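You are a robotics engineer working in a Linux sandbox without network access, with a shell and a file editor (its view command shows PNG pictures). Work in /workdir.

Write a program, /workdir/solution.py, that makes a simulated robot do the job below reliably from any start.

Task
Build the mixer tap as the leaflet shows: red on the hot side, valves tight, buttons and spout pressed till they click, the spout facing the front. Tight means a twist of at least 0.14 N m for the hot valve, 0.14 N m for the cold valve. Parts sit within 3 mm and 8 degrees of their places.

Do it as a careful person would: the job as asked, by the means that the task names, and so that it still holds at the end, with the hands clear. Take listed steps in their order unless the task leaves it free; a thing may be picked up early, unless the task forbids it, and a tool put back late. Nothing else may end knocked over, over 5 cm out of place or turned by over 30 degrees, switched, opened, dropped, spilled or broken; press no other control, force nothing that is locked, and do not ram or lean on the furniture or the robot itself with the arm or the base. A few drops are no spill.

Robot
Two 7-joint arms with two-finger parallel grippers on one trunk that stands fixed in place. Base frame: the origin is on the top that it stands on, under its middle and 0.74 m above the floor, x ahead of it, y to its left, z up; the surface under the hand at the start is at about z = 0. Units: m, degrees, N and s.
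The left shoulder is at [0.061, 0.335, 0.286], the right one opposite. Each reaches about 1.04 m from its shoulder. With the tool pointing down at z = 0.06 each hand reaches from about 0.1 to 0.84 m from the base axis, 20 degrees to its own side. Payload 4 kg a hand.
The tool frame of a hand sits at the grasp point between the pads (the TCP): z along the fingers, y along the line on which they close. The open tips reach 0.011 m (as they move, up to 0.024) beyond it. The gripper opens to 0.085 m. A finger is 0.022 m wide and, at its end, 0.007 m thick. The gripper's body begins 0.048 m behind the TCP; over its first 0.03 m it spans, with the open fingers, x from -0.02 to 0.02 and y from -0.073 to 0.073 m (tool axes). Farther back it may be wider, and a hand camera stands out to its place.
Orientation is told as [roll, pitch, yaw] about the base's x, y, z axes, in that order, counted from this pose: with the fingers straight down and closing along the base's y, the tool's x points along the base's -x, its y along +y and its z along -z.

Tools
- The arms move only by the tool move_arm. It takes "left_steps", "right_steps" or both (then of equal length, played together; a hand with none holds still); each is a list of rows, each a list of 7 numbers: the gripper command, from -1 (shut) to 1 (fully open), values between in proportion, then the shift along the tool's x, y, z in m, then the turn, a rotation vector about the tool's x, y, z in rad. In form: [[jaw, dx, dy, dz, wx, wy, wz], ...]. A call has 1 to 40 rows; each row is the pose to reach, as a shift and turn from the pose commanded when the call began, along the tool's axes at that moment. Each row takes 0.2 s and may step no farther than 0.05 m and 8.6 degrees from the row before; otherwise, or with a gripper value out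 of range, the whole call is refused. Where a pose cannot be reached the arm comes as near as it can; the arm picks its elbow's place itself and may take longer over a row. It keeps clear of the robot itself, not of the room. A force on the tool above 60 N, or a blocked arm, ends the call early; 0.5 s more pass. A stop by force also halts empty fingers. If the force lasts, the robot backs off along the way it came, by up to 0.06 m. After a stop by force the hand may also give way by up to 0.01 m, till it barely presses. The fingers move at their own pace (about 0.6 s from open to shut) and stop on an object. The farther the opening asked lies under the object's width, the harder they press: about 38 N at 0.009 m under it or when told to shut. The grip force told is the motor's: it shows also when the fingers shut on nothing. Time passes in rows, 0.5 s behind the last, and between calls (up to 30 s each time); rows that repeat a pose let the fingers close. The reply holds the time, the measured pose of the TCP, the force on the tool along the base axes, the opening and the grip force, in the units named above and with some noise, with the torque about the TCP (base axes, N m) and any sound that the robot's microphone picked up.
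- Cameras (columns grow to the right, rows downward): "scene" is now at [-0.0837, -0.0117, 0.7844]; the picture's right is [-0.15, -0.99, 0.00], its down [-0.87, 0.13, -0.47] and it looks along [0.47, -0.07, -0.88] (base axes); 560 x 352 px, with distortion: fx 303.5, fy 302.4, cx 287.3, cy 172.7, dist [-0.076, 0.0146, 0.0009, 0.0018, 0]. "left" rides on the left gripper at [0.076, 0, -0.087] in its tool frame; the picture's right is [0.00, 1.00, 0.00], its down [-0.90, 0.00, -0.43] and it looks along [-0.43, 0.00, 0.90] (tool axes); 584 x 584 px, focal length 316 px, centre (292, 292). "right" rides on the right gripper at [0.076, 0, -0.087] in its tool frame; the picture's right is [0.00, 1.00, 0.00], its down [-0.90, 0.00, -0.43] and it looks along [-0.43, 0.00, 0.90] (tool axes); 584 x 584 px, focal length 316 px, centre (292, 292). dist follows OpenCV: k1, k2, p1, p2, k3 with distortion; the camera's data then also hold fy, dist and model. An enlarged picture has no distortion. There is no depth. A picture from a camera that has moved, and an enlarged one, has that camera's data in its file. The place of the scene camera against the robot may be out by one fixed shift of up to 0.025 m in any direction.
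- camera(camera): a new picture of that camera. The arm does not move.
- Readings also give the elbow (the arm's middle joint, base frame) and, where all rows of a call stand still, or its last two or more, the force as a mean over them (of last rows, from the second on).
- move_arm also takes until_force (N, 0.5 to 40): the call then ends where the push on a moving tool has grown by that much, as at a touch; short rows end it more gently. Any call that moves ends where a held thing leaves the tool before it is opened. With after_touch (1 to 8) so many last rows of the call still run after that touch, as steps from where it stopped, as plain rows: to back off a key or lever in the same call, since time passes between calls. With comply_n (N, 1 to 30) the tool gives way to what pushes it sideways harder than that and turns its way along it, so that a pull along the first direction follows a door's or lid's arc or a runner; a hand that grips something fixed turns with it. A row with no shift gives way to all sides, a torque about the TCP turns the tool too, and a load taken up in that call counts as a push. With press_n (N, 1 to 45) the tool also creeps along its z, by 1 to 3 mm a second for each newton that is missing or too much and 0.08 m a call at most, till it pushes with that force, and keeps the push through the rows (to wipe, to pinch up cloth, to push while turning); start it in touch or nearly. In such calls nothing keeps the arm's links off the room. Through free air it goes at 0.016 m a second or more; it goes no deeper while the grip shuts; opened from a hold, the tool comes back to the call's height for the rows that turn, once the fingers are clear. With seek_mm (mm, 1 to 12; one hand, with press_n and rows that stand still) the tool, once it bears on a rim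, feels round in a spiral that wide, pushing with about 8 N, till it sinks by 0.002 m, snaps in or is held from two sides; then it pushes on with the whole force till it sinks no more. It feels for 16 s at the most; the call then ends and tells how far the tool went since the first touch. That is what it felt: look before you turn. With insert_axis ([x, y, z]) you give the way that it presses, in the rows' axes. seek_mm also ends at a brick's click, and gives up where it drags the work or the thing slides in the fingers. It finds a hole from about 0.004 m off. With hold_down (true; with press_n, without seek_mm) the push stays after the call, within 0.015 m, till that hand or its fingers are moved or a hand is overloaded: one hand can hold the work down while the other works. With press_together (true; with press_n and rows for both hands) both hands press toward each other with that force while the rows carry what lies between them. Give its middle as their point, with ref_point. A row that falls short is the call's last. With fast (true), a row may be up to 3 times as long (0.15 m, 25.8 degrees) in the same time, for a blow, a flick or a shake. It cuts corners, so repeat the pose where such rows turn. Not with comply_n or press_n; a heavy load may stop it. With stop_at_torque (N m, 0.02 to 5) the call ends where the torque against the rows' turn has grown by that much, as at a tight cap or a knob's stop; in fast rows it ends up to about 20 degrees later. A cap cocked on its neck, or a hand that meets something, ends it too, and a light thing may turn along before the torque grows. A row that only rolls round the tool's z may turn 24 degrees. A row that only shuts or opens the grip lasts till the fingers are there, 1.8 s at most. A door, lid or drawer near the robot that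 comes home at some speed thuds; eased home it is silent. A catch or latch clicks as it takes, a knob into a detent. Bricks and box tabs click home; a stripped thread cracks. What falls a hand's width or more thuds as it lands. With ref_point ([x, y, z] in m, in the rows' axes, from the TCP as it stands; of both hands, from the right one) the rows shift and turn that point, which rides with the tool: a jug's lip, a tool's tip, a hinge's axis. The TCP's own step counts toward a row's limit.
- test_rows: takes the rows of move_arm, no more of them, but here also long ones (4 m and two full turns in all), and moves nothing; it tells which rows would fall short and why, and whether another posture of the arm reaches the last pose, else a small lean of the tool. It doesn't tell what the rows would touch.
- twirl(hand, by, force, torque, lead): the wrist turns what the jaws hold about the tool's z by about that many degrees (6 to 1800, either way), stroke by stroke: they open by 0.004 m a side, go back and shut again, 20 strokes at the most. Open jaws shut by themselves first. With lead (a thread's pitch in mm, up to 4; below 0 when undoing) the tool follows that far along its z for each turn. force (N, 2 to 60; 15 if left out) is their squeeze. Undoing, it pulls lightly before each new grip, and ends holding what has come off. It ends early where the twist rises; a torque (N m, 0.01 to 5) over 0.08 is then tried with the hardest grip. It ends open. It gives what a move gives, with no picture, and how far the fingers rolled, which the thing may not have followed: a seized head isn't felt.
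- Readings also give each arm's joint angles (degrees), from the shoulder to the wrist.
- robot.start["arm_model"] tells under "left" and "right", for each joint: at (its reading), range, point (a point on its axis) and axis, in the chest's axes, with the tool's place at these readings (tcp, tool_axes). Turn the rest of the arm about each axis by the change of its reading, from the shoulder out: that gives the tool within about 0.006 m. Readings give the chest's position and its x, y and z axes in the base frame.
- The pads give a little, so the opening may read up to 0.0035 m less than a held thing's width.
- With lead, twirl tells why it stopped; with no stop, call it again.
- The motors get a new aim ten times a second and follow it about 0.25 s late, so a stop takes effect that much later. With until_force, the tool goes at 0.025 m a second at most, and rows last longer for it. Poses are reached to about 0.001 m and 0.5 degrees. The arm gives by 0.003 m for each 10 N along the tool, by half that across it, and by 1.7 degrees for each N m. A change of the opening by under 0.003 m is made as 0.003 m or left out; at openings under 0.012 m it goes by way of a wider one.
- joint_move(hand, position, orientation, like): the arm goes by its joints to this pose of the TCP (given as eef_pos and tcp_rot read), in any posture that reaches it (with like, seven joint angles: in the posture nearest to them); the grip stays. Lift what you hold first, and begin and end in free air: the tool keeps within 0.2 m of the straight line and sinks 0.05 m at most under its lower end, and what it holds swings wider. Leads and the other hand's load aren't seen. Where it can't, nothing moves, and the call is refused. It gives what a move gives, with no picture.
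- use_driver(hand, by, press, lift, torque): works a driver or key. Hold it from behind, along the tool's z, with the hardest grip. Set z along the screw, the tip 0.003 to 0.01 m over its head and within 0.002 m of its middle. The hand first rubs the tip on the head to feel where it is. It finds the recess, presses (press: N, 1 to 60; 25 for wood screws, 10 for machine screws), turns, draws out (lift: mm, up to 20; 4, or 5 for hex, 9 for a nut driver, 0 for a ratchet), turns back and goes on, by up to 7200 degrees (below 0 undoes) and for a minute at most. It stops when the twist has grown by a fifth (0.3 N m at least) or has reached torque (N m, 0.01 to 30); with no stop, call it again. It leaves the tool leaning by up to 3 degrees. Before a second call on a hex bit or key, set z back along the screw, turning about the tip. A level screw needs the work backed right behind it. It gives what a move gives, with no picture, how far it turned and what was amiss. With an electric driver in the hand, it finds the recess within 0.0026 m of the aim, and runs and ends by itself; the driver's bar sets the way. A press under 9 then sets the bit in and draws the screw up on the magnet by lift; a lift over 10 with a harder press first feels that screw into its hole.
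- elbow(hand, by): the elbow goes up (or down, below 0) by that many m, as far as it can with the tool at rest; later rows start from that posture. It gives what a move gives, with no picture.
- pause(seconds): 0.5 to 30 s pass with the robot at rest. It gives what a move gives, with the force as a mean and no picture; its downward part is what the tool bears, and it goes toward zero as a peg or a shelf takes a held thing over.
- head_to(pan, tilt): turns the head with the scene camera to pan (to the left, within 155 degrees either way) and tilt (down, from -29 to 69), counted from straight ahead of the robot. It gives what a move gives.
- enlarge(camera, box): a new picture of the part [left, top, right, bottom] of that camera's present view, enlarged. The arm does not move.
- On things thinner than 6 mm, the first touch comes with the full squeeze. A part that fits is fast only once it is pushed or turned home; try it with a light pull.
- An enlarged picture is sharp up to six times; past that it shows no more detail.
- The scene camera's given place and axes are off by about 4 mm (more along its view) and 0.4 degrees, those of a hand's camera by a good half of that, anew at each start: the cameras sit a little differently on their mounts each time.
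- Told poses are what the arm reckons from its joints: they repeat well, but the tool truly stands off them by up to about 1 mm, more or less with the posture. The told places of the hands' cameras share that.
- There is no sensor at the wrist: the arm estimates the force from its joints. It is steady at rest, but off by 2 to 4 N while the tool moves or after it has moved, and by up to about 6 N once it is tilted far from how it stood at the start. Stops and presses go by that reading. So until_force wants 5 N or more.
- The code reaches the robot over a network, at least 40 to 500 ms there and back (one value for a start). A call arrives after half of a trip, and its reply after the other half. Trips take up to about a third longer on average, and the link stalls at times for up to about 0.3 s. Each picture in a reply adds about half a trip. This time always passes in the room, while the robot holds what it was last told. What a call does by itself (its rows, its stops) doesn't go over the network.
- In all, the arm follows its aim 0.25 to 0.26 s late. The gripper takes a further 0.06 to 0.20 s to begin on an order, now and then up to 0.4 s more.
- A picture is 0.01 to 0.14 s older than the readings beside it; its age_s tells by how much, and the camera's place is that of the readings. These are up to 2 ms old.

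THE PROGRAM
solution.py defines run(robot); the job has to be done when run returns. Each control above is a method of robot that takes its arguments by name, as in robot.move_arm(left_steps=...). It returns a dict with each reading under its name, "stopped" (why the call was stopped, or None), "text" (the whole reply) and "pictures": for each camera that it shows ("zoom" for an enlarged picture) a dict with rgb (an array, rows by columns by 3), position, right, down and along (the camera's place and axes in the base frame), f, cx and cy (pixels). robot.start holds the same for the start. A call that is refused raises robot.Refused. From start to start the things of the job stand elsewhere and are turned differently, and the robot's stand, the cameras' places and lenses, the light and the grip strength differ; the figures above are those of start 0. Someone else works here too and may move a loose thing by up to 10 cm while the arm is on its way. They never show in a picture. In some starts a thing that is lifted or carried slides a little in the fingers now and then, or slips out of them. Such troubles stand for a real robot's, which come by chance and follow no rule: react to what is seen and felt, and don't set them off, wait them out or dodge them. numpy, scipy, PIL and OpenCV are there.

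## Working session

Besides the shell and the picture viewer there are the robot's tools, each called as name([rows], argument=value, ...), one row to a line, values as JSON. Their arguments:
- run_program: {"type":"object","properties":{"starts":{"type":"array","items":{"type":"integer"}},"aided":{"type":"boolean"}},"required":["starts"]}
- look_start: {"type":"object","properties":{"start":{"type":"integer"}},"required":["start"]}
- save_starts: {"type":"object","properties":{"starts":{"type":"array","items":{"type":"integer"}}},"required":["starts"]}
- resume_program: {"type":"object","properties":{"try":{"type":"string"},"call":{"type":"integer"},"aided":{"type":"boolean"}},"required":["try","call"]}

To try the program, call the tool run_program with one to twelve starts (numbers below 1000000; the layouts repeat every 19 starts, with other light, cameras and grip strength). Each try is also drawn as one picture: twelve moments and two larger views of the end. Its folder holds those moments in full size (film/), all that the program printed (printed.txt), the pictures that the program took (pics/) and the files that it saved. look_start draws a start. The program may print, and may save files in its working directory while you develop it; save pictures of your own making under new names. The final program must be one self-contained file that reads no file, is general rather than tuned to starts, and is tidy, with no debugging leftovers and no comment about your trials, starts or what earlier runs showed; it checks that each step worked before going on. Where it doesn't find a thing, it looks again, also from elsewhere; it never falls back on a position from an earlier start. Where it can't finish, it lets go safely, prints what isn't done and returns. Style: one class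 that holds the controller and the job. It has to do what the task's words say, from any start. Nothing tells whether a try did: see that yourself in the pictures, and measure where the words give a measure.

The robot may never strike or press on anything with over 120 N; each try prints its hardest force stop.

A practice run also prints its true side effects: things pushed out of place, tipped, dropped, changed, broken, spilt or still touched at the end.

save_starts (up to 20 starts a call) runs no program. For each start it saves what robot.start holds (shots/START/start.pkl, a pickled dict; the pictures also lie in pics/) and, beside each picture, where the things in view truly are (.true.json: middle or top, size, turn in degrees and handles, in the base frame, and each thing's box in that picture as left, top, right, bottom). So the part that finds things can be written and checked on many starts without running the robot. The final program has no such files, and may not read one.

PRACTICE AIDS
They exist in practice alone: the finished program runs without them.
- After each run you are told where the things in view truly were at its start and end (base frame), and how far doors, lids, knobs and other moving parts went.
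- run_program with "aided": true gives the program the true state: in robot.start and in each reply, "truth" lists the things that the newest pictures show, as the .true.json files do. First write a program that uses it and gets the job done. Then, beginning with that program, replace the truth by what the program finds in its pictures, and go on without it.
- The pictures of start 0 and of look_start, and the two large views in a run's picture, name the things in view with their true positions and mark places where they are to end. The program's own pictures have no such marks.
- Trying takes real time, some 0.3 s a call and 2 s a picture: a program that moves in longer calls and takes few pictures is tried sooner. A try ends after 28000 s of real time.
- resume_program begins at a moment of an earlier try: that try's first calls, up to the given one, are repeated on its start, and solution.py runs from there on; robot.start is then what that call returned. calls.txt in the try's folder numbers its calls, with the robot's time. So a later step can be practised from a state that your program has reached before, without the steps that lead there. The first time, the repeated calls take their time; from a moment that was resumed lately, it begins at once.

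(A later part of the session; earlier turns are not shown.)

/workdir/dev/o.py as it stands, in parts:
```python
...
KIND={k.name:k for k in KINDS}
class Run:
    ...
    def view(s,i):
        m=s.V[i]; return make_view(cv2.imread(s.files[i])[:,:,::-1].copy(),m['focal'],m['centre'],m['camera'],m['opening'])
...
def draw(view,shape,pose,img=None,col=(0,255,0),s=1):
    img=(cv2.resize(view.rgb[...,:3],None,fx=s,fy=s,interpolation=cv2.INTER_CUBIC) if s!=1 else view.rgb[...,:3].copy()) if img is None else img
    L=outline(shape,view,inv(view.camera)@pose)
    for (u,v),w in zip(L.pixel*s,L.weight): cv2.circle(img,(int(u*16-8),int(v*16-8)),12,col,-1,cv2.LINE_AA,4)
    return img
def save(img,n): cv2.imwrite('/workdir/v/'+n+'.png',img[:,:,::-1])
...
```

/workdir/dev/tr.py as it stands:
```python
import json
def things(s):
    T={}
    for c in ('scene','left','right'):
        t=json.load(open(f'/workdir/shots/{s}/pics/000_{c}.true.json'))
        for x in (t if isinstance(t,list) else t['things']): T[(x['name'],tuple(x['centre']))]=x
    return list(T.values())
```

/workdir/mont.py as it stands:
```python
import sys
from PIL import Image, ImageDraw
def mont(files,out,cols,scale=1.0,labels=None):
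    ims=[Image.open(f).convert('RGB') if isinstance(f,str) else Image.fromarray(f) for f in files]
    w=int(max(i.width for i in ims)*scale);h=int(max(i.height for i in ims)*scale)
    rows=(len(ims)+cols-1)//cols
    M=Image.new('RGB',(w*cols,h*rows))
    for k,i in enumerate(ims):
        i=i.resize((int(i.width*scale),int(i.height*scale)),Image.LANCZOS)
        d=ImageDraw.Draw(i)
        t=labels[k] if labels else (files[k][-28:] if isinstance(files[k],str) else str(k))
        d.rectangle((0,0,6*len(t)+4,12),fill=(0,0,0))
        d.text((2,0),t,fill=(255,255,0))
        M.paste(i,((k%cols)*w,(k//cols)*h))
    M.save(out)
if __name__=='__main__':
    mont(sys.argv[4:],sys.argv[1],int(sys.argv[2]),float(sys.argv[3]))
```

```bash
cd /workdir; grep -v "^        feel" runs/013_start8/log.txt | cut -c1-200 | sed -n 1,110p
```

```text
[   9.7 c5 cpu1] bench [314.7  98.5  -1.6] t0.1 h-0 leaflet 0.025 seen 0.56
[  32.7 c17 cpu2] calibrated right [316.   90.7   0. ] t0.0 h-0 mount [ 0.1  0.5  0.7  3.9 -1.5 -0.5] drift [-0.4  0.4  0.5] hot 1
[  64.1 c31 cpu2] calibrated left [315.   90.2   0.1] t0.0 h0 mount [ 0.   0.2  3.9 -4.   1.4 -3.6] drift [-0.6  0.3 -0.2] hot 1
[  64.1 c31 cpu2] == hot washer
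[  69.3 c41 cpu16] search
      look#18x1 washer seen 0.91 [289.6 275.   21. ] t0.0 h0 | err [-0.4  0.   0. ] true tilt 0 yaw -90.0
[ 101.6 c48 cpu17] grasped washer left lean -10 cost 15.0 opening 0.0332 tool [292.1 272.5  43.8] t9.7 h135
      hold#19 moved 4.7 seen [0.71, 0.47, 0.59, 0.71] d [-0.6 -0.  -2.2] tilt 8.3 spin 0.0 | err [-0.4 -0.6  0.7] true tilt 9 yaw -90.0
      hold#20 moved 0.1 seen [0.72, 0.72, 0.68, 0.57] d [-0.1 -0.   0.1] tilt 0.1 spin -0.0 | err [-0.3 -0.4  0.4] true tilt 0 yaw -76.0
      place#21 [0.82] [0.1 0. ]
      gap 73.4 [-29.5  18.4] [0.4, -0.5, -0.9]
      hold#22 moved 0.1 seen [0.69, 0.54, 0.52, 0.56] d [0.1 0.1 0. ] tilt 0.1 spin -0.0 | err [-0.2  0.2  0.4] true tilt 1 yaw -75.0
      gap 4.7 [ 0.3 -0.3] [2.8, -1.2, -0.9]
      gap 3.5 [1.1 0.9] [2.7, -1.7, 0.5]
[ 137.8 c63 cpu17]      {'press_n': 10, 'seek_mm': 4} went [ 6.7  3.2 -0.5] 3.0 [0.03, 0.09, -0.06]
      gap 3.0 [7.7 4.2] [0.4, 2.1, 6.8]
      gap 3.0 [7.4 4.2] [0.5, -0.7, 1.4]
      look#23x1 washer seen 0.63 [319.  164.7  67.7] t0.0 h0 | err [-23.  -11.3  16.7] true tilt 57 yaw -63.0
      look#24x1 washer seen 0.67 [314.9 165.1  68.2] t0.0 h0 | err [-27.1 -10.9  17.2] true tilt 57 yaw -63.0
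      look#25x1 washer seen 0.65 [317.3 168.2  67.6] t3.7 h0 | err [-24.8  -7.8  16.6] true tilt 57 yaw -63.0
hot washer: it is not where it was expected
[ 151.3 c73 cpu18] dump 6 locate < locate < inspect < install < install < persist
[ 154.9 c75 cpu18] == hot washer
[ 158.0 c85 cpu33] search
      look#35x1 washer seen 0.87 [290.3 -94.6  21. ] t0.0 h-0 | err [0.4 0.4 0. ] true tilt 0 yaw -90.0
[ 190.3 c92 cpu33] grasped washer right lean 0 cost 0.0 opening 0.034 tool [290.7 -95.3  44.7] t0.4 h-90
      hold#36 moved 4.5 seen [0.73, 0.43, 0.71, 0.61] d [-0.3  0.3 -2.2] tilt 7.6 spin 0.0 | err [-0.1  0.5  0.1] true tilt 8 yaw -105.0
      hold#37 moved 0.1 seen [0.76, 0.62, 0.74, 0.77] d [-0.1  0.1  0.1] tilt 0.1 spin -0.0 | err [-0.1  0.3 -0.1] true tilt 1 yaw -105.0
      place#38 [0.91] [-0.9 -0.3]
      gap 73.9 [ -7.7 -33.2] [-0.4, 2.4, -0.4]
      hold#39 moved 0.1 seen [0.73, 0.59, 0.61, 0.73] d [-0. -0. -0.] tilt 0.2 spin 0.0 | err [-0.3  0.8 -0.9] true tilt 0 yaw -105.0
      gap 1.9 [ 0.7 -0.4] [0.0, -0.5, 0.7]
      look#40x1 washer seen 0.81 [315.8 166.4  66.7] t0.0 h-0 | err [0.8 1.4 0.7] true tilt 0 yaw -105.0
[ 213.4 c108 cpu34]    done hot washer [ 0.2 -0.1  0.7] t0.0 h0
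[ 213.4 c108 cpu34] == cold washer
      look#41x1 washer seen 0.38 [293.8 259.2  30.2] t43.0 h-128 | err [-22.2  93.1 -36.4] true tilt 0 yaw -105.0
      look#42x1 washer seen 0.48 [292.2 274.5  22.1] t18.9 h0 | err [-22.1 109.6 -44. ] true tilt 0 yaw -105.0
      look#43x1 washer seen 0.40 [288.4 276.3  23.7] t14.1 h0 | err [-26.3 111.6 -42.3] true tilt 0 yaw -105.0
cold washer: it is not where it was expected
[ 235.6 c118 cpu36] dump 7 locate < locate < take < fetch < install < install < persist
[ 239.4 c120 cpu36] == cold washer
[ 242.7 c130 cpu46] search
      look#53x1 washer seen 0.42 [289.3 -94.2  21. ] t0.0 h-0 | err [ -25.7 -259.2  -45. ] true tilt 0 yaw -105.0
      look#54x1 washer seen 0.34 [298.  -94.9  29.8] t0.0 h-0 | err [ -17.  -259.9  -36.2] true tilt 0 yaw -105.0
      look#55x1 washer seen 0.40 [290.1 -92.   21. ] t0.0 h-0 | err [ -24.9 -257.   -45. ] true tilt 0 yaw -105.0
cold washer: it is not where it was expected
[ 273.2 c139 cpu47] dump 7 locate < locate < take < fetch < install < install < persist
[ 277.0 c141 cpu47] == cold washer
[ 280.9 c151 cpu58] search
      look#65x1 washer seen 0.24 [ 254. -237.   12.] t0.0 h0 | err [ -61. -402.  -54.] true tilt 0 yaw -105.0
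      look#66x1 washer seen 0.14 [ 257.2 -237.7   12. ] t0.0 h0 | err [ -57.8 -402.7  -54. ] true tilt 0 yaw -105.0
      look#67x1 washer seen 0.12 [ 281.  -263.7   12. ] t0.0 h0 | err [ -34.  -428.7  -54. ] true tilt 0 yaw -105.0
cold washer: it is not where it was expected
[ 326.5 c167 cpu61] dump 7 locate < locate < take < fetch < install < install < persist
[ 330.4 c169 cpu61] == cold washer
[ 334.8 c179 cpu75] search
      look#77x1 washer seen 0.18 [281.   -4.5  44.6] t44.0 h151 | err [ -35.3 -169.   -22. ] true tilt 0 yaw -105.0
      look#78x1 washer seen 0.19 [286.5 -19.4  40.7] t18.2 h79 | err [ -28.2 -183.8  -25.4] true tilt 0 yaw -105.0
      look#79x1 washer seen 0.16 [280.9 -21.4  48. ] t0.0 h-0 | err [ -34.  -186.4  -18. ] true tilt 0 yaw -105.0
cold washer: it is not where it was expected
[ 370.0 c188 cpu77] dump 7 locate < locate < take < fetch < install < install < persist
[ 373.9 c190 cpu77] == cold washer
[ 377.7 c200 cpu90] search
      look#89x1 washer seen 0.22 [559.4 197.4   8.8] t34.9 h-166 | err [183.4  11.9 -12.5] true tilt 33 yaw -74.0
      look#90x1 washer seen 0.21 [569.5 230.7   0. ] t0.0 h0 | err [194.5  45.7 -21. ] true tilt 33 yaw -74.0
      look#91x1 washer seen 0.24 [554.6 210.5  -0.5] t15.1 h0 | err [179.3  25.9 -21.6] true tilt 33 yaw -74.0
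cold washer: it is not where it was expected
[ 409.7 c209 cpu92] dump 7 locate < locate < take < fetch < install < install < persist
[ 413.5 c211 cpu92] == cold washer
[ 418.6 c221 cpu105] search
      look#101x1 washer seen 0.10 [ 239.3 -482.5    0. ] t0.0 h0 | err [ -75.7 -647.5  -66. ] true tilt 0 yaw -105.0
      look#102x1 washer seen 0.08 [ 237.  -448.1   12.5] t62.7 h60 | err [ -77.  -611.6  -54.6] true tilt 0 yaw -105.0
      look#103x1 washer seen 0.07 [ 239.2 -483.4    0. ] t0.0 h0 | err [ -75.8 -648.4  -66. ] true tilt 0 yaw -105.0
cold washer: it is not where it was expected
[ 451.4 c230 cpu107] dump 7 locate < locate < take < fetch < install < install < persist
[ 455.3 c232 cpu107] == cold washer
[ 460.6 c242 cpu119] search
[ 480.1 c245 cpu120] search
      look#114x1 washer seen 0.87 [373.6 184.6  22.3] t32.4 h2 | err [-0.3 -0.3  0.9] true tilt 33 yaw -74.0
      look#115x1 washer seen 0.89 [374.  185.1  21.8] t32.1 h1 | err [0.  0.1 0.5] true tilt 33 yaw -74.0
      look#115x2 washer seen 0.88 [373.8 185.   20.4] t31.9 h2 | err [-0.1  0.1 -0.9] true tilt 33 yaw -74.0
[ 498.6 c255 cpu121] grasped washer left lean 0 cost 0.0 opening 0.0328 tool [386.  185.2  40.1] t31.9 h1
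      hold#116 moved 2.5 seen [0.79, 0.72, 0.77, 0.6] d [-0.1 -0.2 -1.7] tilt 2.7 spin 0.0 | err [-0.5  0.9  0.6] true tilt 3 yaw -105.0
      place#117 [0.85] [-0.5 -0. ]
      gap 75.4 [ 30.9 -18.1] [0.7, 0.6, -2.9]
      hold#118 moved 0.3 seen [0.8, 0.8, 0.67, 0.77] d [ 0.  -0.2 -0.2] tilt 0.2 spin 0.0 | err [-0.3  0.7  0.8] true tilt 1 yaw -104.0
      gap 1.6 [-0.   0.5] [2.3, -0.7, 0.6]
      look#119x1 washer seen 0.89 [314.8  14.7  67.7] t0.0 h0 | err [-0.2  0.7  1.7] true tilt 0 yaw -105.0
      look#120x1 washer seen 0.81 [315.7  15.3  70.4] t0.0 h0 | err [0.7 1.3 4.4] true tilt 0 yaw -105.0
      look#120x2 washer seen 0.77 [315.   14.7  67.2] t0.0 h0 | err [0.1 0.7 1.2] true tilt 0 yaw -105.0
[ 523.8 c272 cpu122]    done cold washer [0.3 0.4 1.1] t0.0 h-0
[ 523.8 c272 cpu122] == cold valve
      look#121x1 valve seen 0.76 [365.2 -94.7  14.5] t0.0 h-0 | err [0.2 0.3 0.1] true tilt 0 yaw -90.0
[ 540.4 c280 cpu123] grasped valve right lean 0 cost 0.0 opening 0.0276 tool [365.7 -94.9  58.1] t0.3 h-60
      hold#122 moved 1.1 seen [0.84, 0.84, 0.78, 0.81] d [-0.   0.1  0.7] tilt 1.3 spin -0.0 | err [ 0.2  0.3 -0.4] true tilt 0 yaw -90.0
      place#123 [0.83] [1.2 0.1]
      gap 77.7 [ 16.  -29.6] [-1.1, 0.0, -1.1]
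      hold#124 moved 0.2 seen [0.77, 0.77, 0.71, 0.58] d [-0.1  0.1 -0. ] tilt 0.1 spin 0.0 | err [ 0.  -0.2 -0.6] true tilt 1 yaw -90.0
      gap -0.5 [-1.2 -0.1] [-1.5, 2.1, -0.1]
[ 623.5 c292 cpu123]     fingers rolled: 1000.0
[ 647.0 c293 cpu123]     fingers rolled: 72.0
[ 647.0 c293 cpu123]     stopped twirl the twist at the wrist rose to the torque asked for
[ 651.9 c296 cpu123]     stopped move_arm stopped in row 3 (right hand): the torque grew by the amount asked; the commanded pose is 
[ 651.9 c296 cpu123]      {'stop_at_torque': 0.3} went [ 0.   0.  -0.1] 3.1 [0.02, -0.07, 0.1]
  TQ free [(np.float64(172.8), 0.16), (np.float64(170.2), 0.14), (np.float64(172.9), 0.12), (np.float64(176.0), 0.12), (np.float64(179.1), 0.1), (np.float64(176.0), 0.11), (np.float64(173.2), 0.13)] [
  TQ loosen [(np.float64(175.3), -0.19), (np.float64(178.3), -0.22), (np.float64(-178.4), -0.22), (np.float64(-175.6), -0.19), (np.float64(-172.4), -0.09), (np.float64(-169.3), -0.07)] [(-73.0, 0.088)
  TQ tighten [((np.float64(-152.0), 0.18), [(-55.0, 0.088)]), ((np.float64(-154.9), 0.08), [(-58.0, 0.088)]), ((np.float64(-157.9), 0.08), [(-61.0, 0.088)]), ((np.float64(-160.9), 0.14), [(-64.0, 0.08
  TQ end [(-90.0, 0.088)]
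      look#125x1 valve seen 0.79 [315.5  15.3  56. ] t0.0 h-0 | err [ 0.5  1.3 -0.4] true tilt 0 yaw -90.0
[ 714.8 c334 cpu124]    done cold valve [-0.4  0.7 -0.5] t0.0 h-0
```

```bash
cd /workdir; grep -h "TQ" runs/013_start*/log.txt | cut -c1-900
```

```text
  TQ free [(np.float64(131.4), 0.15), (np.float64(128.5), -0.04), (np.float64(131.4), 0.05), (np.float64(134.6), -0.01), (np.float64(137.3), -0.04), (np.float64(134.5), 0.04), (np.float64(131.5), 0.07)] [(-7.0, 0.088)]
  TQ loosen [(np.float64(134.1), -0.17), (np.float64(137.3), -0.36), (np.float64(140.2), -0.23), (np.float64(143.1), -0.21), (np.float64(146.0), -0.19), (np.float64(149.0), -0.23)] [(5.0, 0.088)] (np.float64(169.4), 0.0) [(25.0, 0.088)]
  TQ tighten [((np.float64(166.6), 0.0), [(22.0, 0.088)]), ((np.float64(163.8), 0.05), [(19.0, 0.088)]), ((np.float64(160.5), 0.03), [(16.0, 0.088)]), ((np.float64(157.9), 0.09), [(13.0, 0.088)]), ((np.float64(155.0), 0.11), [(11.0, 0.088)]), ((np.float64(151.7), 0.14), [(7.0, 0.088)]), ((np.float64(149.0), 0.21), [(5.0, 0.088)]), ((np.float64(146.0), 0.17), [(2.0, 0.088)]), ((np.float64(143.1), 0.27), [(-1.0, 0.088)]), ((np.float64(140.2), 0.15), [(-4.0, 0.088)]), ((np.float64(137.0), 0.04), [(-7.0, 0.088)]), ((np.float64(134.7), 0.54), [(-8.0, 0.088)]), ((np.float64(131.6), 0.56), [(-8.0, 0.088)]), ((np.float64(128.4), 0.5), [(-8.0, 0.088)]), ((np.float64(125.9), 0.52), [(-8.0, 0.088)]), ((np.float64(122.3), 0.45), [(-8.0, 0.088)]), ((np.float64(119.7), 0.43), [(-8.0, 0.088)])]
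  TQ end [(-8.0, 0.088)]
  TQ free [(np.float64(167.0), 0.06), (np.float64(164.0), -0.06), (np.float64(167.1), 0.03), (np.float64(170.0), -0.12), (np.float64(173.1), -0.11), (np.float64(170.0), -0.03), (np.float64(167.1), -0.1)] [(-90.0, 0.088)]
  TQ loosen [(np.float64(169.8), -0.15), (np.float64(172.7), -0.28), (np.float64(175.6), -0.36), (np.float64(178.7), -0.21), (np.float64(-178.3), -0.2), (np.float64(-175.2), -0.24)] [(-78.0, 0.088)] (np.float64(-154.9), -0.04) [(-58.0, 0.088)]
  TQ tighten [((np.float64(-157.8), -0.04), [(-60.0, 0.088)]), ((np.float64(-161.0), -0.14), [(-64.0, 0.088)]), ((np.float64(-163.9), -0.26), [(-66.0, 0.088)]), ((np.float64(-166.8), -0.06), [(-69.0, 0.088)]), ((np.float64(-169.7), 0.12), [(-72.0, 0.088)]), ((np.float64(-172.7), 0.06), [(-75.0, 0.088)]), ((np.float64(-175.8), 0.1), [(-78.0, 0.088)]), ((np.float64(-178.6), 0.17), [(-81.0, 0.088)]), ((np.float64(178.3), 0.06), [(-84.0, 0.088)]), ((np.float64(175.3), 0.1), [(-86.0, 0.088)]), ((np.float64(172.5), 0.11), [(-89.0, 0.088)]), ((np.float64(169.7), 0.35), [(-90.0, 0.088)]), ((np.float64(166.6), 0.16), [(-90.0, 0.088)]), ((np.float64(163.8), 0.35), [(-90.0, 0.088)]), ((np.float64(160.6), 0.32), [(-90.0, 0.088)]), ((np.float64(157.4), 0.11), [(-90.0, 0.088)]), ((np.float64(154.6), 0.19), [(-90.0, 0.088)])]
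  TQ end [(-90.0, 0.088)]
  TQ free [(np.float64(172.8), 0.16), (np.float64(170.2), 0.14), (np.float64(172.9), 0.12), (np.float64(176.0), 0.12), (np.float64(179.1), 0.1), (np.float64(176.0), 0.11), (np.float64(173.2), 0.13)] [(-90.0, 0.088)]
  TQ loosen [(np.float64(175.3), -0.19), (np.float64(178.3), -0.22), (np.float64(-178.4), -0.22), (np.float64(-175.6), -0.19), (np.float64(-172.4), -0.09), (np.float64(-169.3), -0.07)] [(-73.0, 0.088)] (np.float64(-149.2), 0.17) [(-53.0, 0.088)]
  TQ tighten [((np.float64(-152.0), 0.18), [(-55.0, 0.088)]), ((np.float64(-154.9), 0.08), [(-58.0, 0.088)]), ((np.float64(-157.9), 0.08), [(-61.0, 0.088)]), ((np.float64(-160.9), 0.14), [(-64.0, 0.088)]), ((np.float64(-164.0), 0.23), [(-67.0, 0.088)]), ((np.float64(-166.8), 0.2), [(-70.0, 0.088)]), ((np.float64(-170.1), 0.18), [(-73.0, 0.088)]), ((np.float64(-172.7), 0.21), [(-76.0, 0.088)]), ((np.float64(-175.9), 0.25), [(-79.0, 0.088)]), ((np.float64(-178.5), 0.32), [(-81.0, 0.088)]), ((np.float64(178.4), 0.33), [(-84.0, 0.088)]), ((np.float64(175.3), 0.32), [(-87.0, 0.088)]), ((np.float64(172.3), 0.28), [(-90.0, 0.088)]), ((np.float64(169.8), 0.63), [(-90.0, 0.088)]), ((np.float64(167.2), 0.66), [(-90.0, 0.088)]), ((np.float64(164.1), 0.69), [(-90.0, 0.088)]), ((np.float64(160.8), 0.56), [(-90.0, 0.088)])]
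  TQ end [(-90.0, 0.088)]
```

```bash
cd /workdir; cat dev/w1.py; sed -n 5,40p runs/013_start8/log.txt | cut -c1-150; python3 dev/w1.py 013_start8 washer 18 19 21 22 23 35 36 39 40
```

```text
exec(open('/workdir/dev/o.py').read())
r=Run(sys.argv[1]); k=KIND[sys.argv[2]]; ims=[]
for i in map(int,sys.argv[3:]):
    v=r.view(i); m=r.V[i]; T=[t for t in m['truth'] if k.name in t['name'].split()[-1]]
    t=min(T,key=lambda t:norm(project(v,np.array(t['centre']))-np.array(v.rgb.shape[1::-1])/2))
    p=shift(*t['centre'])@shift(*-k.shape.middle)
    if m['held']: p=m['tool']@m['held'][1]
    c=cropped(v,middle_of(k,p),k.size*0.95,0.00005)
    p,s=fit(k.shape,[c],p,[.003]*3+[.03,.03,.03],FINE); print(i,s,1000*(middle_of(k,p)-t['centre']),tilt_of(p))
    sc=400/max(c.rgb.shape[:2]); a=cv2.resize(c.rgb,None,fx=sc,fy=sc,interpolation=cv2.INTER_CUBIC); b=draw(c,k.shape,p,s=sc)
    pad=lambda x:np.pad(x[:400,:400],((0,400-min(400,x.shape[0])),(0,400-min(400,x.shape[1])),(0,0)))
    ims.append(np.vstack([pad(a),pad(b)]))
save(np.hstack(ims),'a')
[  69.3 c41 cpu16] search
      look#18x1 washer seen 0.91 [289.6 275.   21. ] t0.0 h0 | err [-0.4  0.   0. ] true tilt 0 yaw -90.0
        feel  [ 0.2  0.2 -1. ] 0.2
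        feel  [-0.4 -0.5  0.9] 0.5
        feel  [ 0.4  0.2 -0.6] 0.2
[ 101.6 c48 cpu17] grasped washer left lean -10 cost 15.0 opening 0.0332 tool [292.1 272.5  43.8] t9.7 h135
        feel  [0.2 0.4 0.2] 0.1
      hold#19 moved 4.7 seen [0.71, 0.47, 0.59, 0.71] d [-0.6 -0.  -2.2] tilt 8.3 spin 0.0 | err [-0.4 -0.6  0.7] true tilt 9 yaw -90.0
      hold#20 moved 0.1 seen [0.72, 0.72, 0.68, 0.57] d [-0.1 -0.   0.1] tilt 0.1 spin -0.0 | err [-0.3 -0.4  0.4] true tilt 0 yaw -76.0
      place#21 [0.82] [0.1 0. ]
      gap 73.4 [-29.5  18.4] [0.4, -0.5, -0.9]
        feel  [-0.1  0.3  0.3] 0.6
      hold#22 moved 0.1 seen [0.69, 0.54, 0.52, 0.56] d [0.1 0.1 0. ] tilt 0.1 spin -0.0 | err [-0.2  0.2  0.4] true tilt 1 yaw -75.0
        feel  [ 0.2 -0.1 -0.2] 0.4
        feel  [ 0.7 -0.1  0. ] 0.3
        feel TOUCH [ 0.3 -0.3  8.7] 0.2
      gap 4.7 [ 0.3 -0.3] [2.8, -1.2, -0.9]
        feel TOUCH [0.8 1.1 7.5] 0.1
      gap 3.5 [1.1 0.9] [2.7, -1.7, 0.5]
[ 137.8 c63 cpu17]      {'press_n': 10, 'seek_mm': 4} went [ 6.7  3.2 -0.5] 3.0 [0.03, 0.09, -0.06]
      gap 3.0 [7.7 4.2] [0.4, 2.1, 6.8]
        feel TOUCH [-0.2  0.   6.9] 0.2
      gap 3.0 [7.4 4.2] [0.5, -0.7, 1.4]
      look#23x1 washer seen 0.63 [319.  164.7  67.7] t0.0 h0 | err [-23.  -11.3  16.7] true tilt 57 yaw -63.0
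      look#24x1 washer seen 0.67 [314.9 165.1  68.2] t0.0 h0 | err [-27.1 -10.9  17.2] true tilt 57 yaw -63.0
      look#25x1 washer seen 0.65 [317.3 168.2  67.6] t3.7 h0 | err [-24.8  -7.8  16.6] true tilt 57 yaw -63.0
hot washer: it is not where it was expected
[ 151.3 c73 cpu18] dump 6 locate < locate < inspect < install < install < persist
[ 154.9 c75 cpu18] == hot washer
[ 158.0 c85 cpu33] search
      look#35x1 washer seen 0.87 [290.3 -94.6  21. ] t0.0 h-0 | err [0.4 0.4 0. ] true tilt 0 yaw -90.0
        feel  [-0.3 -0.   0.6] 0.1
        feel  [ 0.2  0.3 -0.3] 0.1
        feel  [-0.5 -0.3  0.2] 0.4
[ 190.3 c92 cpu33] grasped washer right lean 0 cost 0.0 opening 0.034 tool [290.7 -95.3  44.7] t0.4 h-90
        feel  [-0.1  0.1  0.3] 0.1
18 [0.906457657048269] [-0.2  -0.17  0.44] 0.36547145975757434
19 [0.7227882952747599] [-0.57 -0.41  0.39] 7.7575839089203855
21 [0.0] [-0.37 -0.36  0.53] 0.33518236166087667
22 [0.7437298518409222] [-0.06  0.17  0.6 ] 0.6881535344239562
23 [0.2921399260036841] [-1.71  2.17  0.65] 0.24096866979055045
35 [0.8515361425195649] [0.36 0.48 0.31] 0.609873217003664
36 [0.672383471779004] [0.07 0.66 0.35] 6.0513260210647
39 [0.7509169328047094] [-0.2   1.07 -0.48] 0.27346607768425185
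40 [0.9080281275822905] [0.71 1.28 0.54] 0.8372250213646483
```

View /workdir/v/a.png

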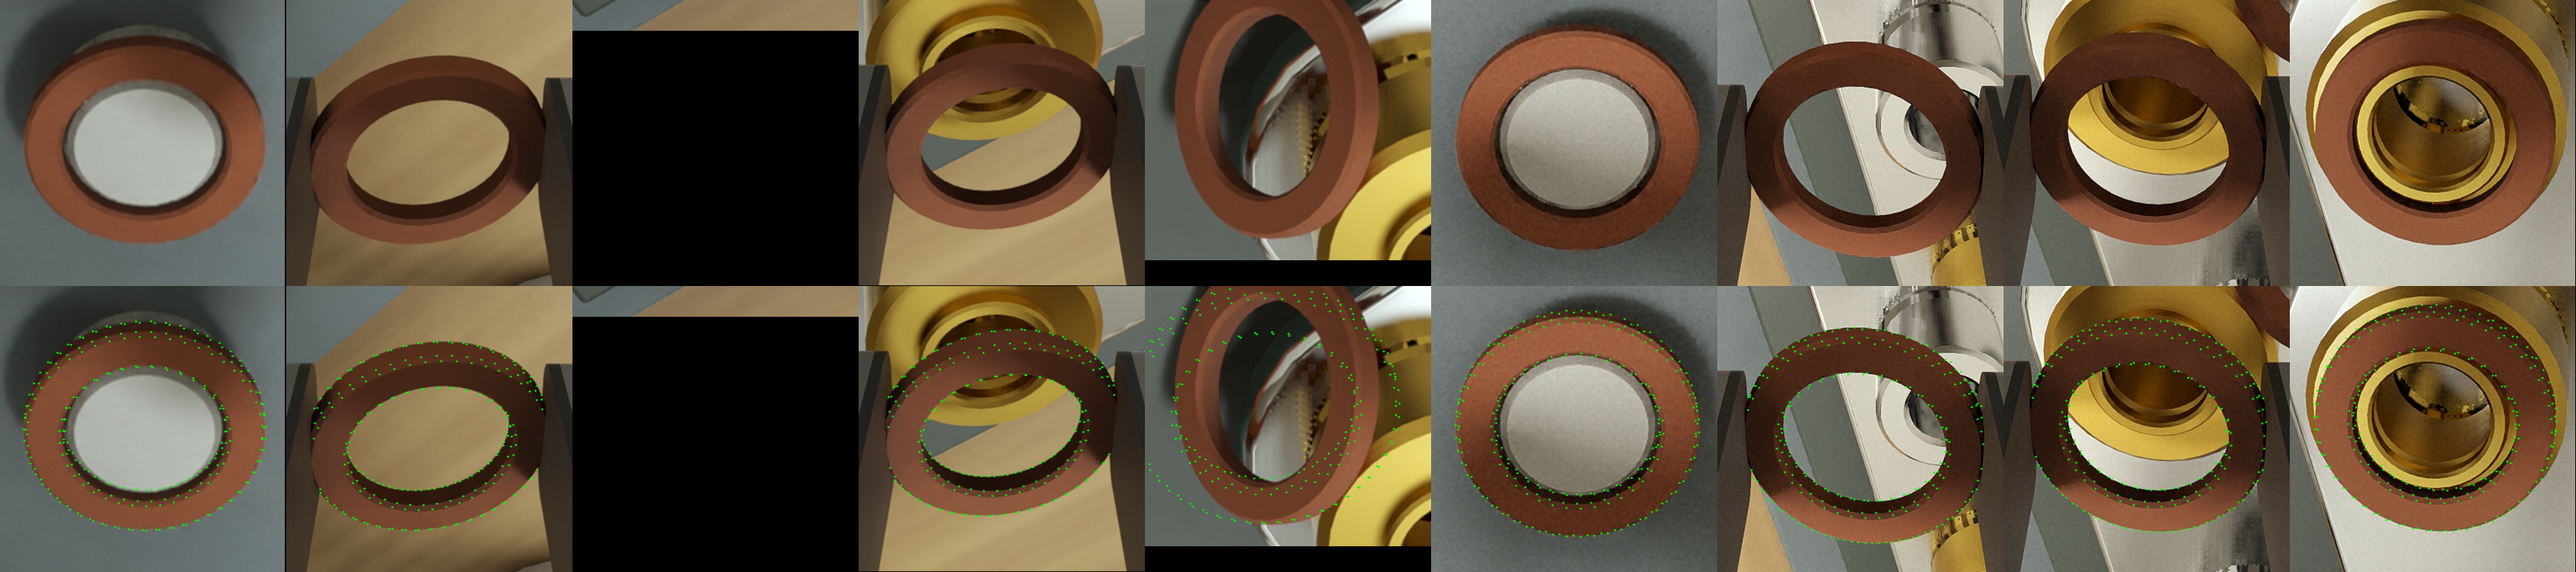

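```bash
cd /workdir; for f in runs/*/log.txt runs/*/printed.txt; do grep -v "^        feel" $f | grep -B1 -A1 "grasped washer" | grep -v "^--" | sed -e 's/seen \[[^]]*\]//' -e 's/.*grasped washer/G/' -e 's/.*| err \(\[[^]]*\]\) true tilt 0 yaw -90.0$/L \1/' | tr '\n' ' ' | sed -e 's/ L /\nL /g' | cut -c1-210 | sed "s|^|$(echo $f | cut -c6-17) |"; [ -s $f ] && echo; done | grep G | tail -50
```

```text
012_start0/l L [-1.1  0.   0. ] G left lean -10 cost 15.0 opening 0.0328 tool [241.4 172.2  44.5] t9.7 h135       hold#23 moved 0.4  d [-0.   0.1 -0.3] tilt 0.2 spin 0.0 | err [-0.8 -0.3 -0.3] true tilt 0 yaw -120.0
012_start0/l L [-2.4 -0.1  0.1] G right lean -10 cost 15.0 opening 0.034 tool [ 240.7 -193.8   44.5] t10.0 h-150       hold#28 moved 2.6  d [-0.5  0.3 -1.8] tilt 2.3 spin 0.0 | err [-1.5  0.3  0.3] true tilt 2 yaw -75.0 
012_start16/ L [ 0.7 -0.4  0. ] G left lean -10 cost 15.0 opening 0.0333 tool [243.6 171.8  44.7] t10.0 h135       hold#19 moved 1.5  d [-0.3 -0.4 -0.9] tilt 1.3 spin -0.0 | err [ 0.7 -0.2  0.7] true tilt 2 yaw -118.0
012_start16/ L [ 0.4 -0.4  0. ] G right lean -10 cost 15.0 opening 0.0327 tool [ 243.2 -192.1   44.1] t10.0 h-134       hold#25 moved 0.3  d [-0.2  0.1 -0.2] tilt 0.1 spin 0.0 | err [0.3 0.2 0.2] true tilt 0 yaw -60.0 
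012_start8/l L [-0.2  0.1  0. ] G left lean -10 cost 15.0 opening 0.0332 tool [292.5 272.2  44.3] t9.9 h135       hold#19 moved 3.4  d [-0.4  0.1 -1.8] tilt 5.4 spin -0.0 | err [-0.5  0.2 -0.5] true tilt 6 yaw -120.0       
012_start8/l L [-0.   0.4  0. ] G right lean 0 cost 0.0 opening 0.034 tool [290.2 -94.5  44.4] t0.4 h-90       hold#33 moved 2.2  d [ 0.1 -0.2 -1. ] tilt 3.7 spin -0.0 | err [ 0.   0.5 -0.2] true tilt 4 yaw -90.0 
013_start0/l L [-0.9  0.2  0. ] G left lean -10 cost 15.0 opening 0.0328 tool [241.5 172.9  44.1] t10.1 h135       hold#23 moved 1.6  d [-0.3 -0.3 -1.1] tilt 1.5 spin -0.0 | err [-0.7 -0.4 -0.5] true tilt 2 yaw -120.0
013_start0/l L [-2.4 -0.1  0. ] G right lean -10 cost 15.0 opening 0.034 tool [ 241.  -192.8   44.1] t9.8 h-150       hold#28 moved 2.3  d [-0.1 -0.3 -0.9] tilt 4.3 spin -0.0 | err [-1.8 -0.1  0.1] true tilt 4 yaw -75.0 
013_start16/ L [ 0.6 -0.4  0. ] G left lean -10 cost 15.0 opening 0.0327 tool [243.6 171.8  43.8] t9.9 h135       hold#19 moved 1.5  d [-0.4 -0.2 -1.2] tilt 0.8 spin -0.0 | err [ 1.2 -0.7 -0.3] true tilt 1 yaw -120.0
013_start16/ L [ 0.5 -0.1  0. ] G right lean -10 cost 15.0 opening 0.034 tool [ 243.3 -193.1   43.8] t9.9 h-150       hold#25 moved 3.0  d [-0.3 -0.6 -1.3] tilt 5.4 spin -0.0 | err [ 0.2  0.  -0.1] true tilt 6 yaw -75.0 
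013_start8/l L [-0.4  0.   0. ] G left lean -10 cost 15.0 opening 0.0332 tool [292.1 272.5  43.8] t9.7 h135       hold#19 moved 4.7  d [-0.6 -0.  -2.2] tilt 8.3 spin 0.0 | err [-0.4 -0.6  0.7] true tilt 9 yaw -90.0
013_start8/l L [0.4 0.4 0. ] G right lean 0 cost 0.0 opening 0.034 tool [290.7 -95.3  44.7] t0.4 h-90       hold#36 moved 4.5  d [-0.3  0.3 -2.2] tilt 7.6 spin 0.0 | err [-0.1  0.5  0.1] true tilt 8 yaw -105.0       look#11
011_start8/p L [-0.6  0.4 -1. ] G left lean -10 cost 15.0 opening 0.0328 tool [293.2 274.5  43.4] t9.7 h165
011_start8/p L [-2.   0.2 -2.2]       look#26 washer seen 0.77 [315.9 165.4  65.9] t0.0 h0 | err [-0.1 -0.6 -0.1] true tilt 0 yaw -89.0 G left lean 0 cost 50.0 opening 0.0328 tool [315.7 165.5  89.6] t0.1 h-164
011_start8/p L [ 0.5  0.3 -0.6] G right lean 0 cost 0.0 opening 0.0328 tool [290.7 -94.5  43.7] t0.3 h-76       hold#34 moved 2.3  d [-1.5  0.   0.8] tilt 3.0 spin 0.0 | err [ 0.2 -1.  -2.6] true tilt 1 yaw -100.0       loo
```

```bash
cd /workdir; cat runs/013_start0/log.txt | grep -v TQ | cut -c1-170 | sed -n 1,110p
```

```text
[   9.2 c5 cpu1] bench [255.7  -2.6  11.7] t0.1 h0 leaflet -0.02 seen 0.59
[  34.8 c18 cpu2] calibrated right [263.2 -10.1  -0. ] t0.0 h0 mount [ 0.4 -0.9 -1.   0.9 -1.4  1.6] drift [-0.5  0.6  0.6] hot 1
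[  64.7 c31 cpu2] calibrated left [263.6  -9.6   0. ] t0.0 h-0 mount [ 0.8 -2.4  0.  -3.  -1.6  2.9] drift [-1.1  0.6 -0.7] hot 1
[  64.7 c31 cpu2] == hot washer
[  71.5 c45 cpu21] search
      look#22x1 washer seen 0.90 [239.1 175.2  21. ] t0.0 h-0 | err [-0.9  0.2  0. ] true tilt 0 yaw -90.0
        feel  [0.3 0.1 0.3] 0.3
        feel  [ 0.1 -0.1 -0.3] 0.6
        feel  [-0.2  0.5  0.1] 0.2
[ 109.4 c52 cpu21] grasped washer left lean -10 cost 15.0 opening 0.0328 tool [241.5 172.9  44.1] t10.1 h135
        feel  [0.  0.2 0.3] 0.1
      hold#23 moved 1.6 seen [0.71, 0.49, 0.62, 0.7] d [-0.3 -0.3 -1.1] tilt 1.5 spin -0.0 | err [-0.7 -0.4 -0.5] true tilt 2 yaw -120.0
      place#24 [0.83] [-0.  -0.3]
      gap 74.6 [-8.5 33.6] [-0.1, 1.0, 0.1]
        feel  [ 0.9 -0.1  0.4] 0.3
      hold#25 moved 0.2 seen [0.69, 0.53, 0.49, 0.49] d [0.1 0.  0.1] tilt 0.1 spin 0.0 | err [-0.6 -0.1  0. ] true tilt 1 yaw -120.0
        feel  [-0.4 -0.2 -0.5] 0.2
        feel  [-0.4 -0.1 -0.1] 0.7
        feel TOUCH [-0.1 -0.5  4.2] 0.1
      gap 0.2 [-0.1 -0.5] [0.7, -0.7, 1.2]
      look#26x1 washer seen 0.79 [263.5  65.3  66.9] t0.0 h-120 | err [-1.5 -0.7  0.9] true tilt 0 yaw -120.0
[ 129.9 c66 cpu22]    done hot washer [-0.2 -0.9  0.9] t0.0 h-120
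[ 129.9 c66 cpu22] == cold washer
      look#27x1 washer seen 0.91 [ 237.6 -195.1   21. ] t0.0 h0 | err [-2.4 -0.1  0. ] true tilt 0 yaw -90.0
        feel  [ 0.3  0.1 -0.2] 0.4
        feel  [-0.2 -0.6  0.3] 0.2
        feel  [0.3 0.6 0.2] 0.4
[ 148.1 c74 cpu23] grasped washer right lean -10 cost 15.0 opening 0.034 tool [ 241.  -192.8   44.1] t9.8 h-150
        feel  [0.  0.1 0.2] 0.0
      hold#28 moved 2.3 seen [0.74, 0.68, 0.53, 0.74] d [-0.1 -0.3 -0.9] tilt 4.3 spin -0.0 | err [-1.8 -0.1  0.1] true tilt 4 yaw -75.0
      place#29 [0.81] [-0.2  0.2]
      gap 75.1 [-24.  -24.2] [-0.1, 0.1, 0.3]
        feel  [-0.4 -0.1  0.3] 0.3
      hold#30 moved 0.1 seen [0.71, 0.53, 0.54, 0.56] d [0.1 0.  0.1] tilt 0.1 spin 0.0 | err [-1.9 -0.7 -0.6] true tilt 0 yaw -75.0
        feel  [-0.   0.5  0.2] 0.4
        feel  [ 0.1 -0.1 -0.5] 0.4
        feel TOUCH [0.1 1.  5.2] 0.2
      gap 1.2 [0.  1.1] [0.4, -0.9, 1.1]
      look#31x1 washer seen 0.82 [263.4 -84.8  67.1] t0.0 h120 | err [-1.6  0.2  1.1] true tilt 0 yaw -75.0
[ 168.2 c88 cpu23]    done cold washer [0.4 1.1 1.1] t0.0 h120
[ 168.2 c88 cpu23] == cold valve
      look#32x1 valve seen 0.78 [ 313.1 -194.5   14.5] t0.0 h0 | err [-1.9  0.5  0.1] true tilt 0 yaw -90.0
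        feel  [-1.3 -0.4  0.1] 0.3
        feel  [ 0.3 -0.1 -0.2] 0.5
        feel  [ 0.2 -0.2 -0.4] 0.2
[ 183.2 c96 cpu24] grasped valve right lean 0 cost 0.0 opening 0.0276 tool [ 313.3 -194.7   57.9] t0.1 h-120
        feel  [ 0.  -0.4  0. ] 0.0
      hold#33 moved 27.9 seen [0.01, 0.44, 0.52, 0.13] d [8.5 0.5 9.1] tilt 29.6 spin 0.0 | err [ 2.8  7.1 18.9] true tilt 3 yaw -86.0
      hold#34 moved 4.0 seen [0.0, 0.34, 0.51, 0.52] d [-1.4 -0.1  3.5] tilt 0.7 spin 0.0 | err [-0.  -0.3 17. ] true tilt 26 yaw 7.0
      hold#35 moved 3.3 seen [0.01, 0.61, 0.54, 0.5] d [-1.4 -0.   2.2] tilt 2.3 spin -0.1 | err [ 0.5 -0.6 14.4] true tilt 27 yaw 7.0
      place#36 [0.31] [0. 0.]
      gap 76.8 [ 25.1 -15.4] [-1.4, 0.1, -1.3]
        feel  [-0.1  0.4  0.8] 0.4
      hold#37 moved 2.7 seen [0.01, 0.6, 0.6, 0.6] d [-0.9 -0.   2.3] tilt 0.8 spin -0.0 | err [-0.2 -0.1 12.3] true tilt 25 yaw 7.0
        feel TOUCH [0.3 0.5 4. ] 0.7
      gap 19.2 [-0.1  0.7] [-1.0, -2.1, -1.2]
        feel TOUCH [-0.3  0.1 23.1] 0.1
      gap 19.1 [-0.5  0.9] [-0.1, -1.0, -0.7]
[ 221.3 c111 cpu24]     stopped move_arm stopped in row 5 (right hand): it sank and bears again, or is held from two sides; the com
[ 221.3 c111 cpu24]      {'press_n': 10, 'seek_mm': 4} went [ -3.4  -5.5 -10.9] 3.3 [-0.2, -0.14, 0.09]
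      gap 8.7 [-5.7 -5.2] [-0.9, 0.2, 2.8]
        feel TOUCH [ 0.1  0.1 12.7] 0.1
      gap 8.7 [-5.5 -5.1] [-0.4, 1.0, 1.7]
cold valve: it does not go onto its place
[ 222.7 c112 cpu24] dump 4 insert < install < install < persist
        feel  [-0.4 -0.6 -0.2] 0.0
[ 228.3 c113 cpu24] == cold valve
      hold#38 moved 18.0 seen [0.0, 0.7, 0.65, 0.56] d [ 1.1 -0.   4. ] tilt 27.1 spin 0.1 | err [-0.3  0.2  5.2] true tilt 35 yaw 21.0
      hold#39 moved 8.5 seen [0.0, 0.77, 0.71, 0.79] d [-0.9  0.   5.4] tilt 9.1 spin 0.1 | err [-1.5  0.5 -0.2] true tilt 8 yaw 16.0
      hold#40 moved 0.4 seen [0.01, 0.74, 0.75, 0.72] d [-0.1 -0.  -0.3] tilt 0.2 spin 0.0 | err [-1.8  0.6  0.3] true tilt 1 yaw 15.0
      place#41 [0.47] [0.1 0.1]
      gap 79.7 [ 30.1 -17.7] [0.0, -1.4, -0.7]
        feel  [-0.4 -0.3  0.6] 0.1
      hold#42 moved 5.8 seen [0.01, 0.65, 0.64, 0.55] d [-2.6 -0.1  4.3] tilt 1.7 spin 0.0 | err [ 0.2 -1.4 -3.1] true tilt 1 yaw 15.0
        feel  [-0.1  0.3  0.3] 0.1
        feel  [ 0.1 -0.7 -1.2] 0.1
        feel TOUCH [ 0.4  0.8 12.4] 0.1
      gap 3.9 [0.4 0.8] [-0.5, -1.2, 1.7]
        feel TOUCH [-0.2 -0.7  7.8] 0.0
      gap 3.8 [0.2 0.1] [0.0, -1.8, 1.6]
[ 253.2 c128 cpu25]     stopped move_arm stopped in row 5 (right hand): it sank and bears again, or is held from two sides; the com
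[ 253.2 c128 cpu25]      {'press_n': 10, 'seek_mm': 4} went [ 1.8 -1.4 -8.3] 0.2 [0.25, -0.16, 0.12]
      gap -4.5 [ 2.  -1.1] [-0.5, -1.7, -0.6]
        feel  [ 0.   0.  -0.5] 0.0
[ 298.2 c130 cpu25]     fingers rolled: 358.0
[ 298.2 c130 cpu25]     stopped twirl it turns too hard, or the strokes slip, at about 0.15 N m
[ 312.4 c133 cpu25]      {'stop_at_torque': 0.3} went [-0.2 -0.3 -0.4] 60.0 [-0.17, 0.27, -0.07]
[ 352.3 c135 cpu25]     fingers rolled: 150.0
[ 352.3 c135 cpu25]     stopped twirl it turns too hard, or the strokes slip, at about 0.11 N m
[ 365.2 c138 cpu25]      {'stop_at_torque': 0.3} went [ 0.2  0.5 -0.3] 59.5 [-0.21, 0.27, -0.06]
[ 407.2 c140 cpu25]     fingers rolled: 175.0
[ 407.2 c140 cpu25]     stopped twirl it turns too hard, or the strokes slip, at about 0.13 N m
[ 420.7 c143 cpu25]      {'stop_at_torque': 0.3} went [-0.4  0.1 -0.1] 59.7 [0.25, 0.13, 0.16]
[ 463.2 c145 cpu25]     fingers rolled: 118.0
[ 463.2 c145 cpu25]     stopped twirl it turns too hard, or the strokes slip, at about 0.18 N m
[ 475.6 c148 cpu25]      {'stop_at_torque': 0.3} went [-0.1  0.5  0. ] 59.6 [0.17, -0.01, -0.07]
[ 521.6 c150 cpu25]     fingers rolled: 165.0
[ 521.6 c150 cpu25]     stopped twirl it turns too hard, or the strokes slip, at about 0.17 N m
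[ 536.6 c153 cpu25]      {'stop_at_torque': 0.3} went [-0.1  0.6 -0.2] 59.6 [-0.02, 0.42, 0.05]
cold valve: it does not come tight
[ 538.0 c154 cpu25] dump 6 tighten < _t < fasten < install < install < persist
[ 541.1 c156 cpu25] == cold valve
      look#43x1 valve seen 0.82 [262.8 -86.   56.4] t0.0 h90 | err [-2.2  0.  -0. ] true tilt 0 yaw 10.0
      look#44x1 valve seen 0.83 [262.8 -85.9  56.3] t0.0 h90 | err [-2.2  0.1 -0.1] true tilt 0 yaw 10.0
      look#44x2 valve seen 0.83 [262.8 -86.   56.3] t0.0 h90 | err [-2.2  0.  -0.1] true tilt 0 yaw 10.0
        feel  [-0.1  0.3  0.1] 0.3
        feel  [-0.   0.1 -0.4] 0.3
        feel  [-0.1 -0.4  0.3] 0.5
[ 553.9 c165 cpu26] grasped valve right lean 0 cost 0.0 opening 0.0272 tool [263.3 -86.1 100.4] t0.7 h91
[ 565.4 c166 cpu26]     fingers rolled: 2.0
```

```bash
cd /workdir; ls runs/013_start0 | head -20; sed -n 94,104p runs/013_start0/calls.txt | cut -c1-250; cat > dev/w2.py <<'E'
exec(open('/workdir/dev/o.py').read())
r=Run(sys.argv[1]); ims=[]
for i in map(int,sys.argv[2:]):
    v=r.view(i); m=r.V[i]; print(i,m['who'],m['opening'],m['call']); sc=400/max(v.rgb.shape[:2])
    a=cv2.resize(v.rgb,None,fx=sc,fy=sc,interpolation=cv2.INTER_AREA); b=a
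    if 'found' in m: b=draw(v,KIND[m['found'][0]].shape,m['found'][1],a.copy(),s=sc)
    if 'place' in m: b=draw(v,KIND[m['place'][0]].place,m['place'][1],a.copy(),s=sc)
    pad=lambda x:np.pad(x[:400,:400],((0,400-min(400,x.shape[0])),(0,400-min(400,x.shape[1])),(0,0)))
    ims.append(np.vstack([pad(a),pad(b)]))
save(np.hstack(ims),'a')
E
python3 dev/w2.py 013_start0 32 33 35 37 38 40
```

```text
calls.txt
film
film.png
log.pkl
log.txt
pics
printed.txt
solution.py
state112.pkl
state154.pkl
state315.pkl
state320.pkl
state325.pkl
state330.pkl
state335.pkl
state340.pkl
state345.pkl
state350.pkl
94 180.8 s move_arm
95 182.0 s move_arm
96 183.2 s move_arm
97 185.3 s move_arm
98 186.5 s move_arm
99 188.5 s joint_move
100 188.8 s enlarge
101 195.5 s joint_move
102 195.8 s enlarge
103 197.2 s move_arm
104 197.6 s enlarge
32 locate 0.0368 92
33 check_hold 0.008 100
35 check_hold 0.008 104
37 check_hold 0.008 108
38 check_hold 0.0076 115
40 check_hold 0.0076 119
```

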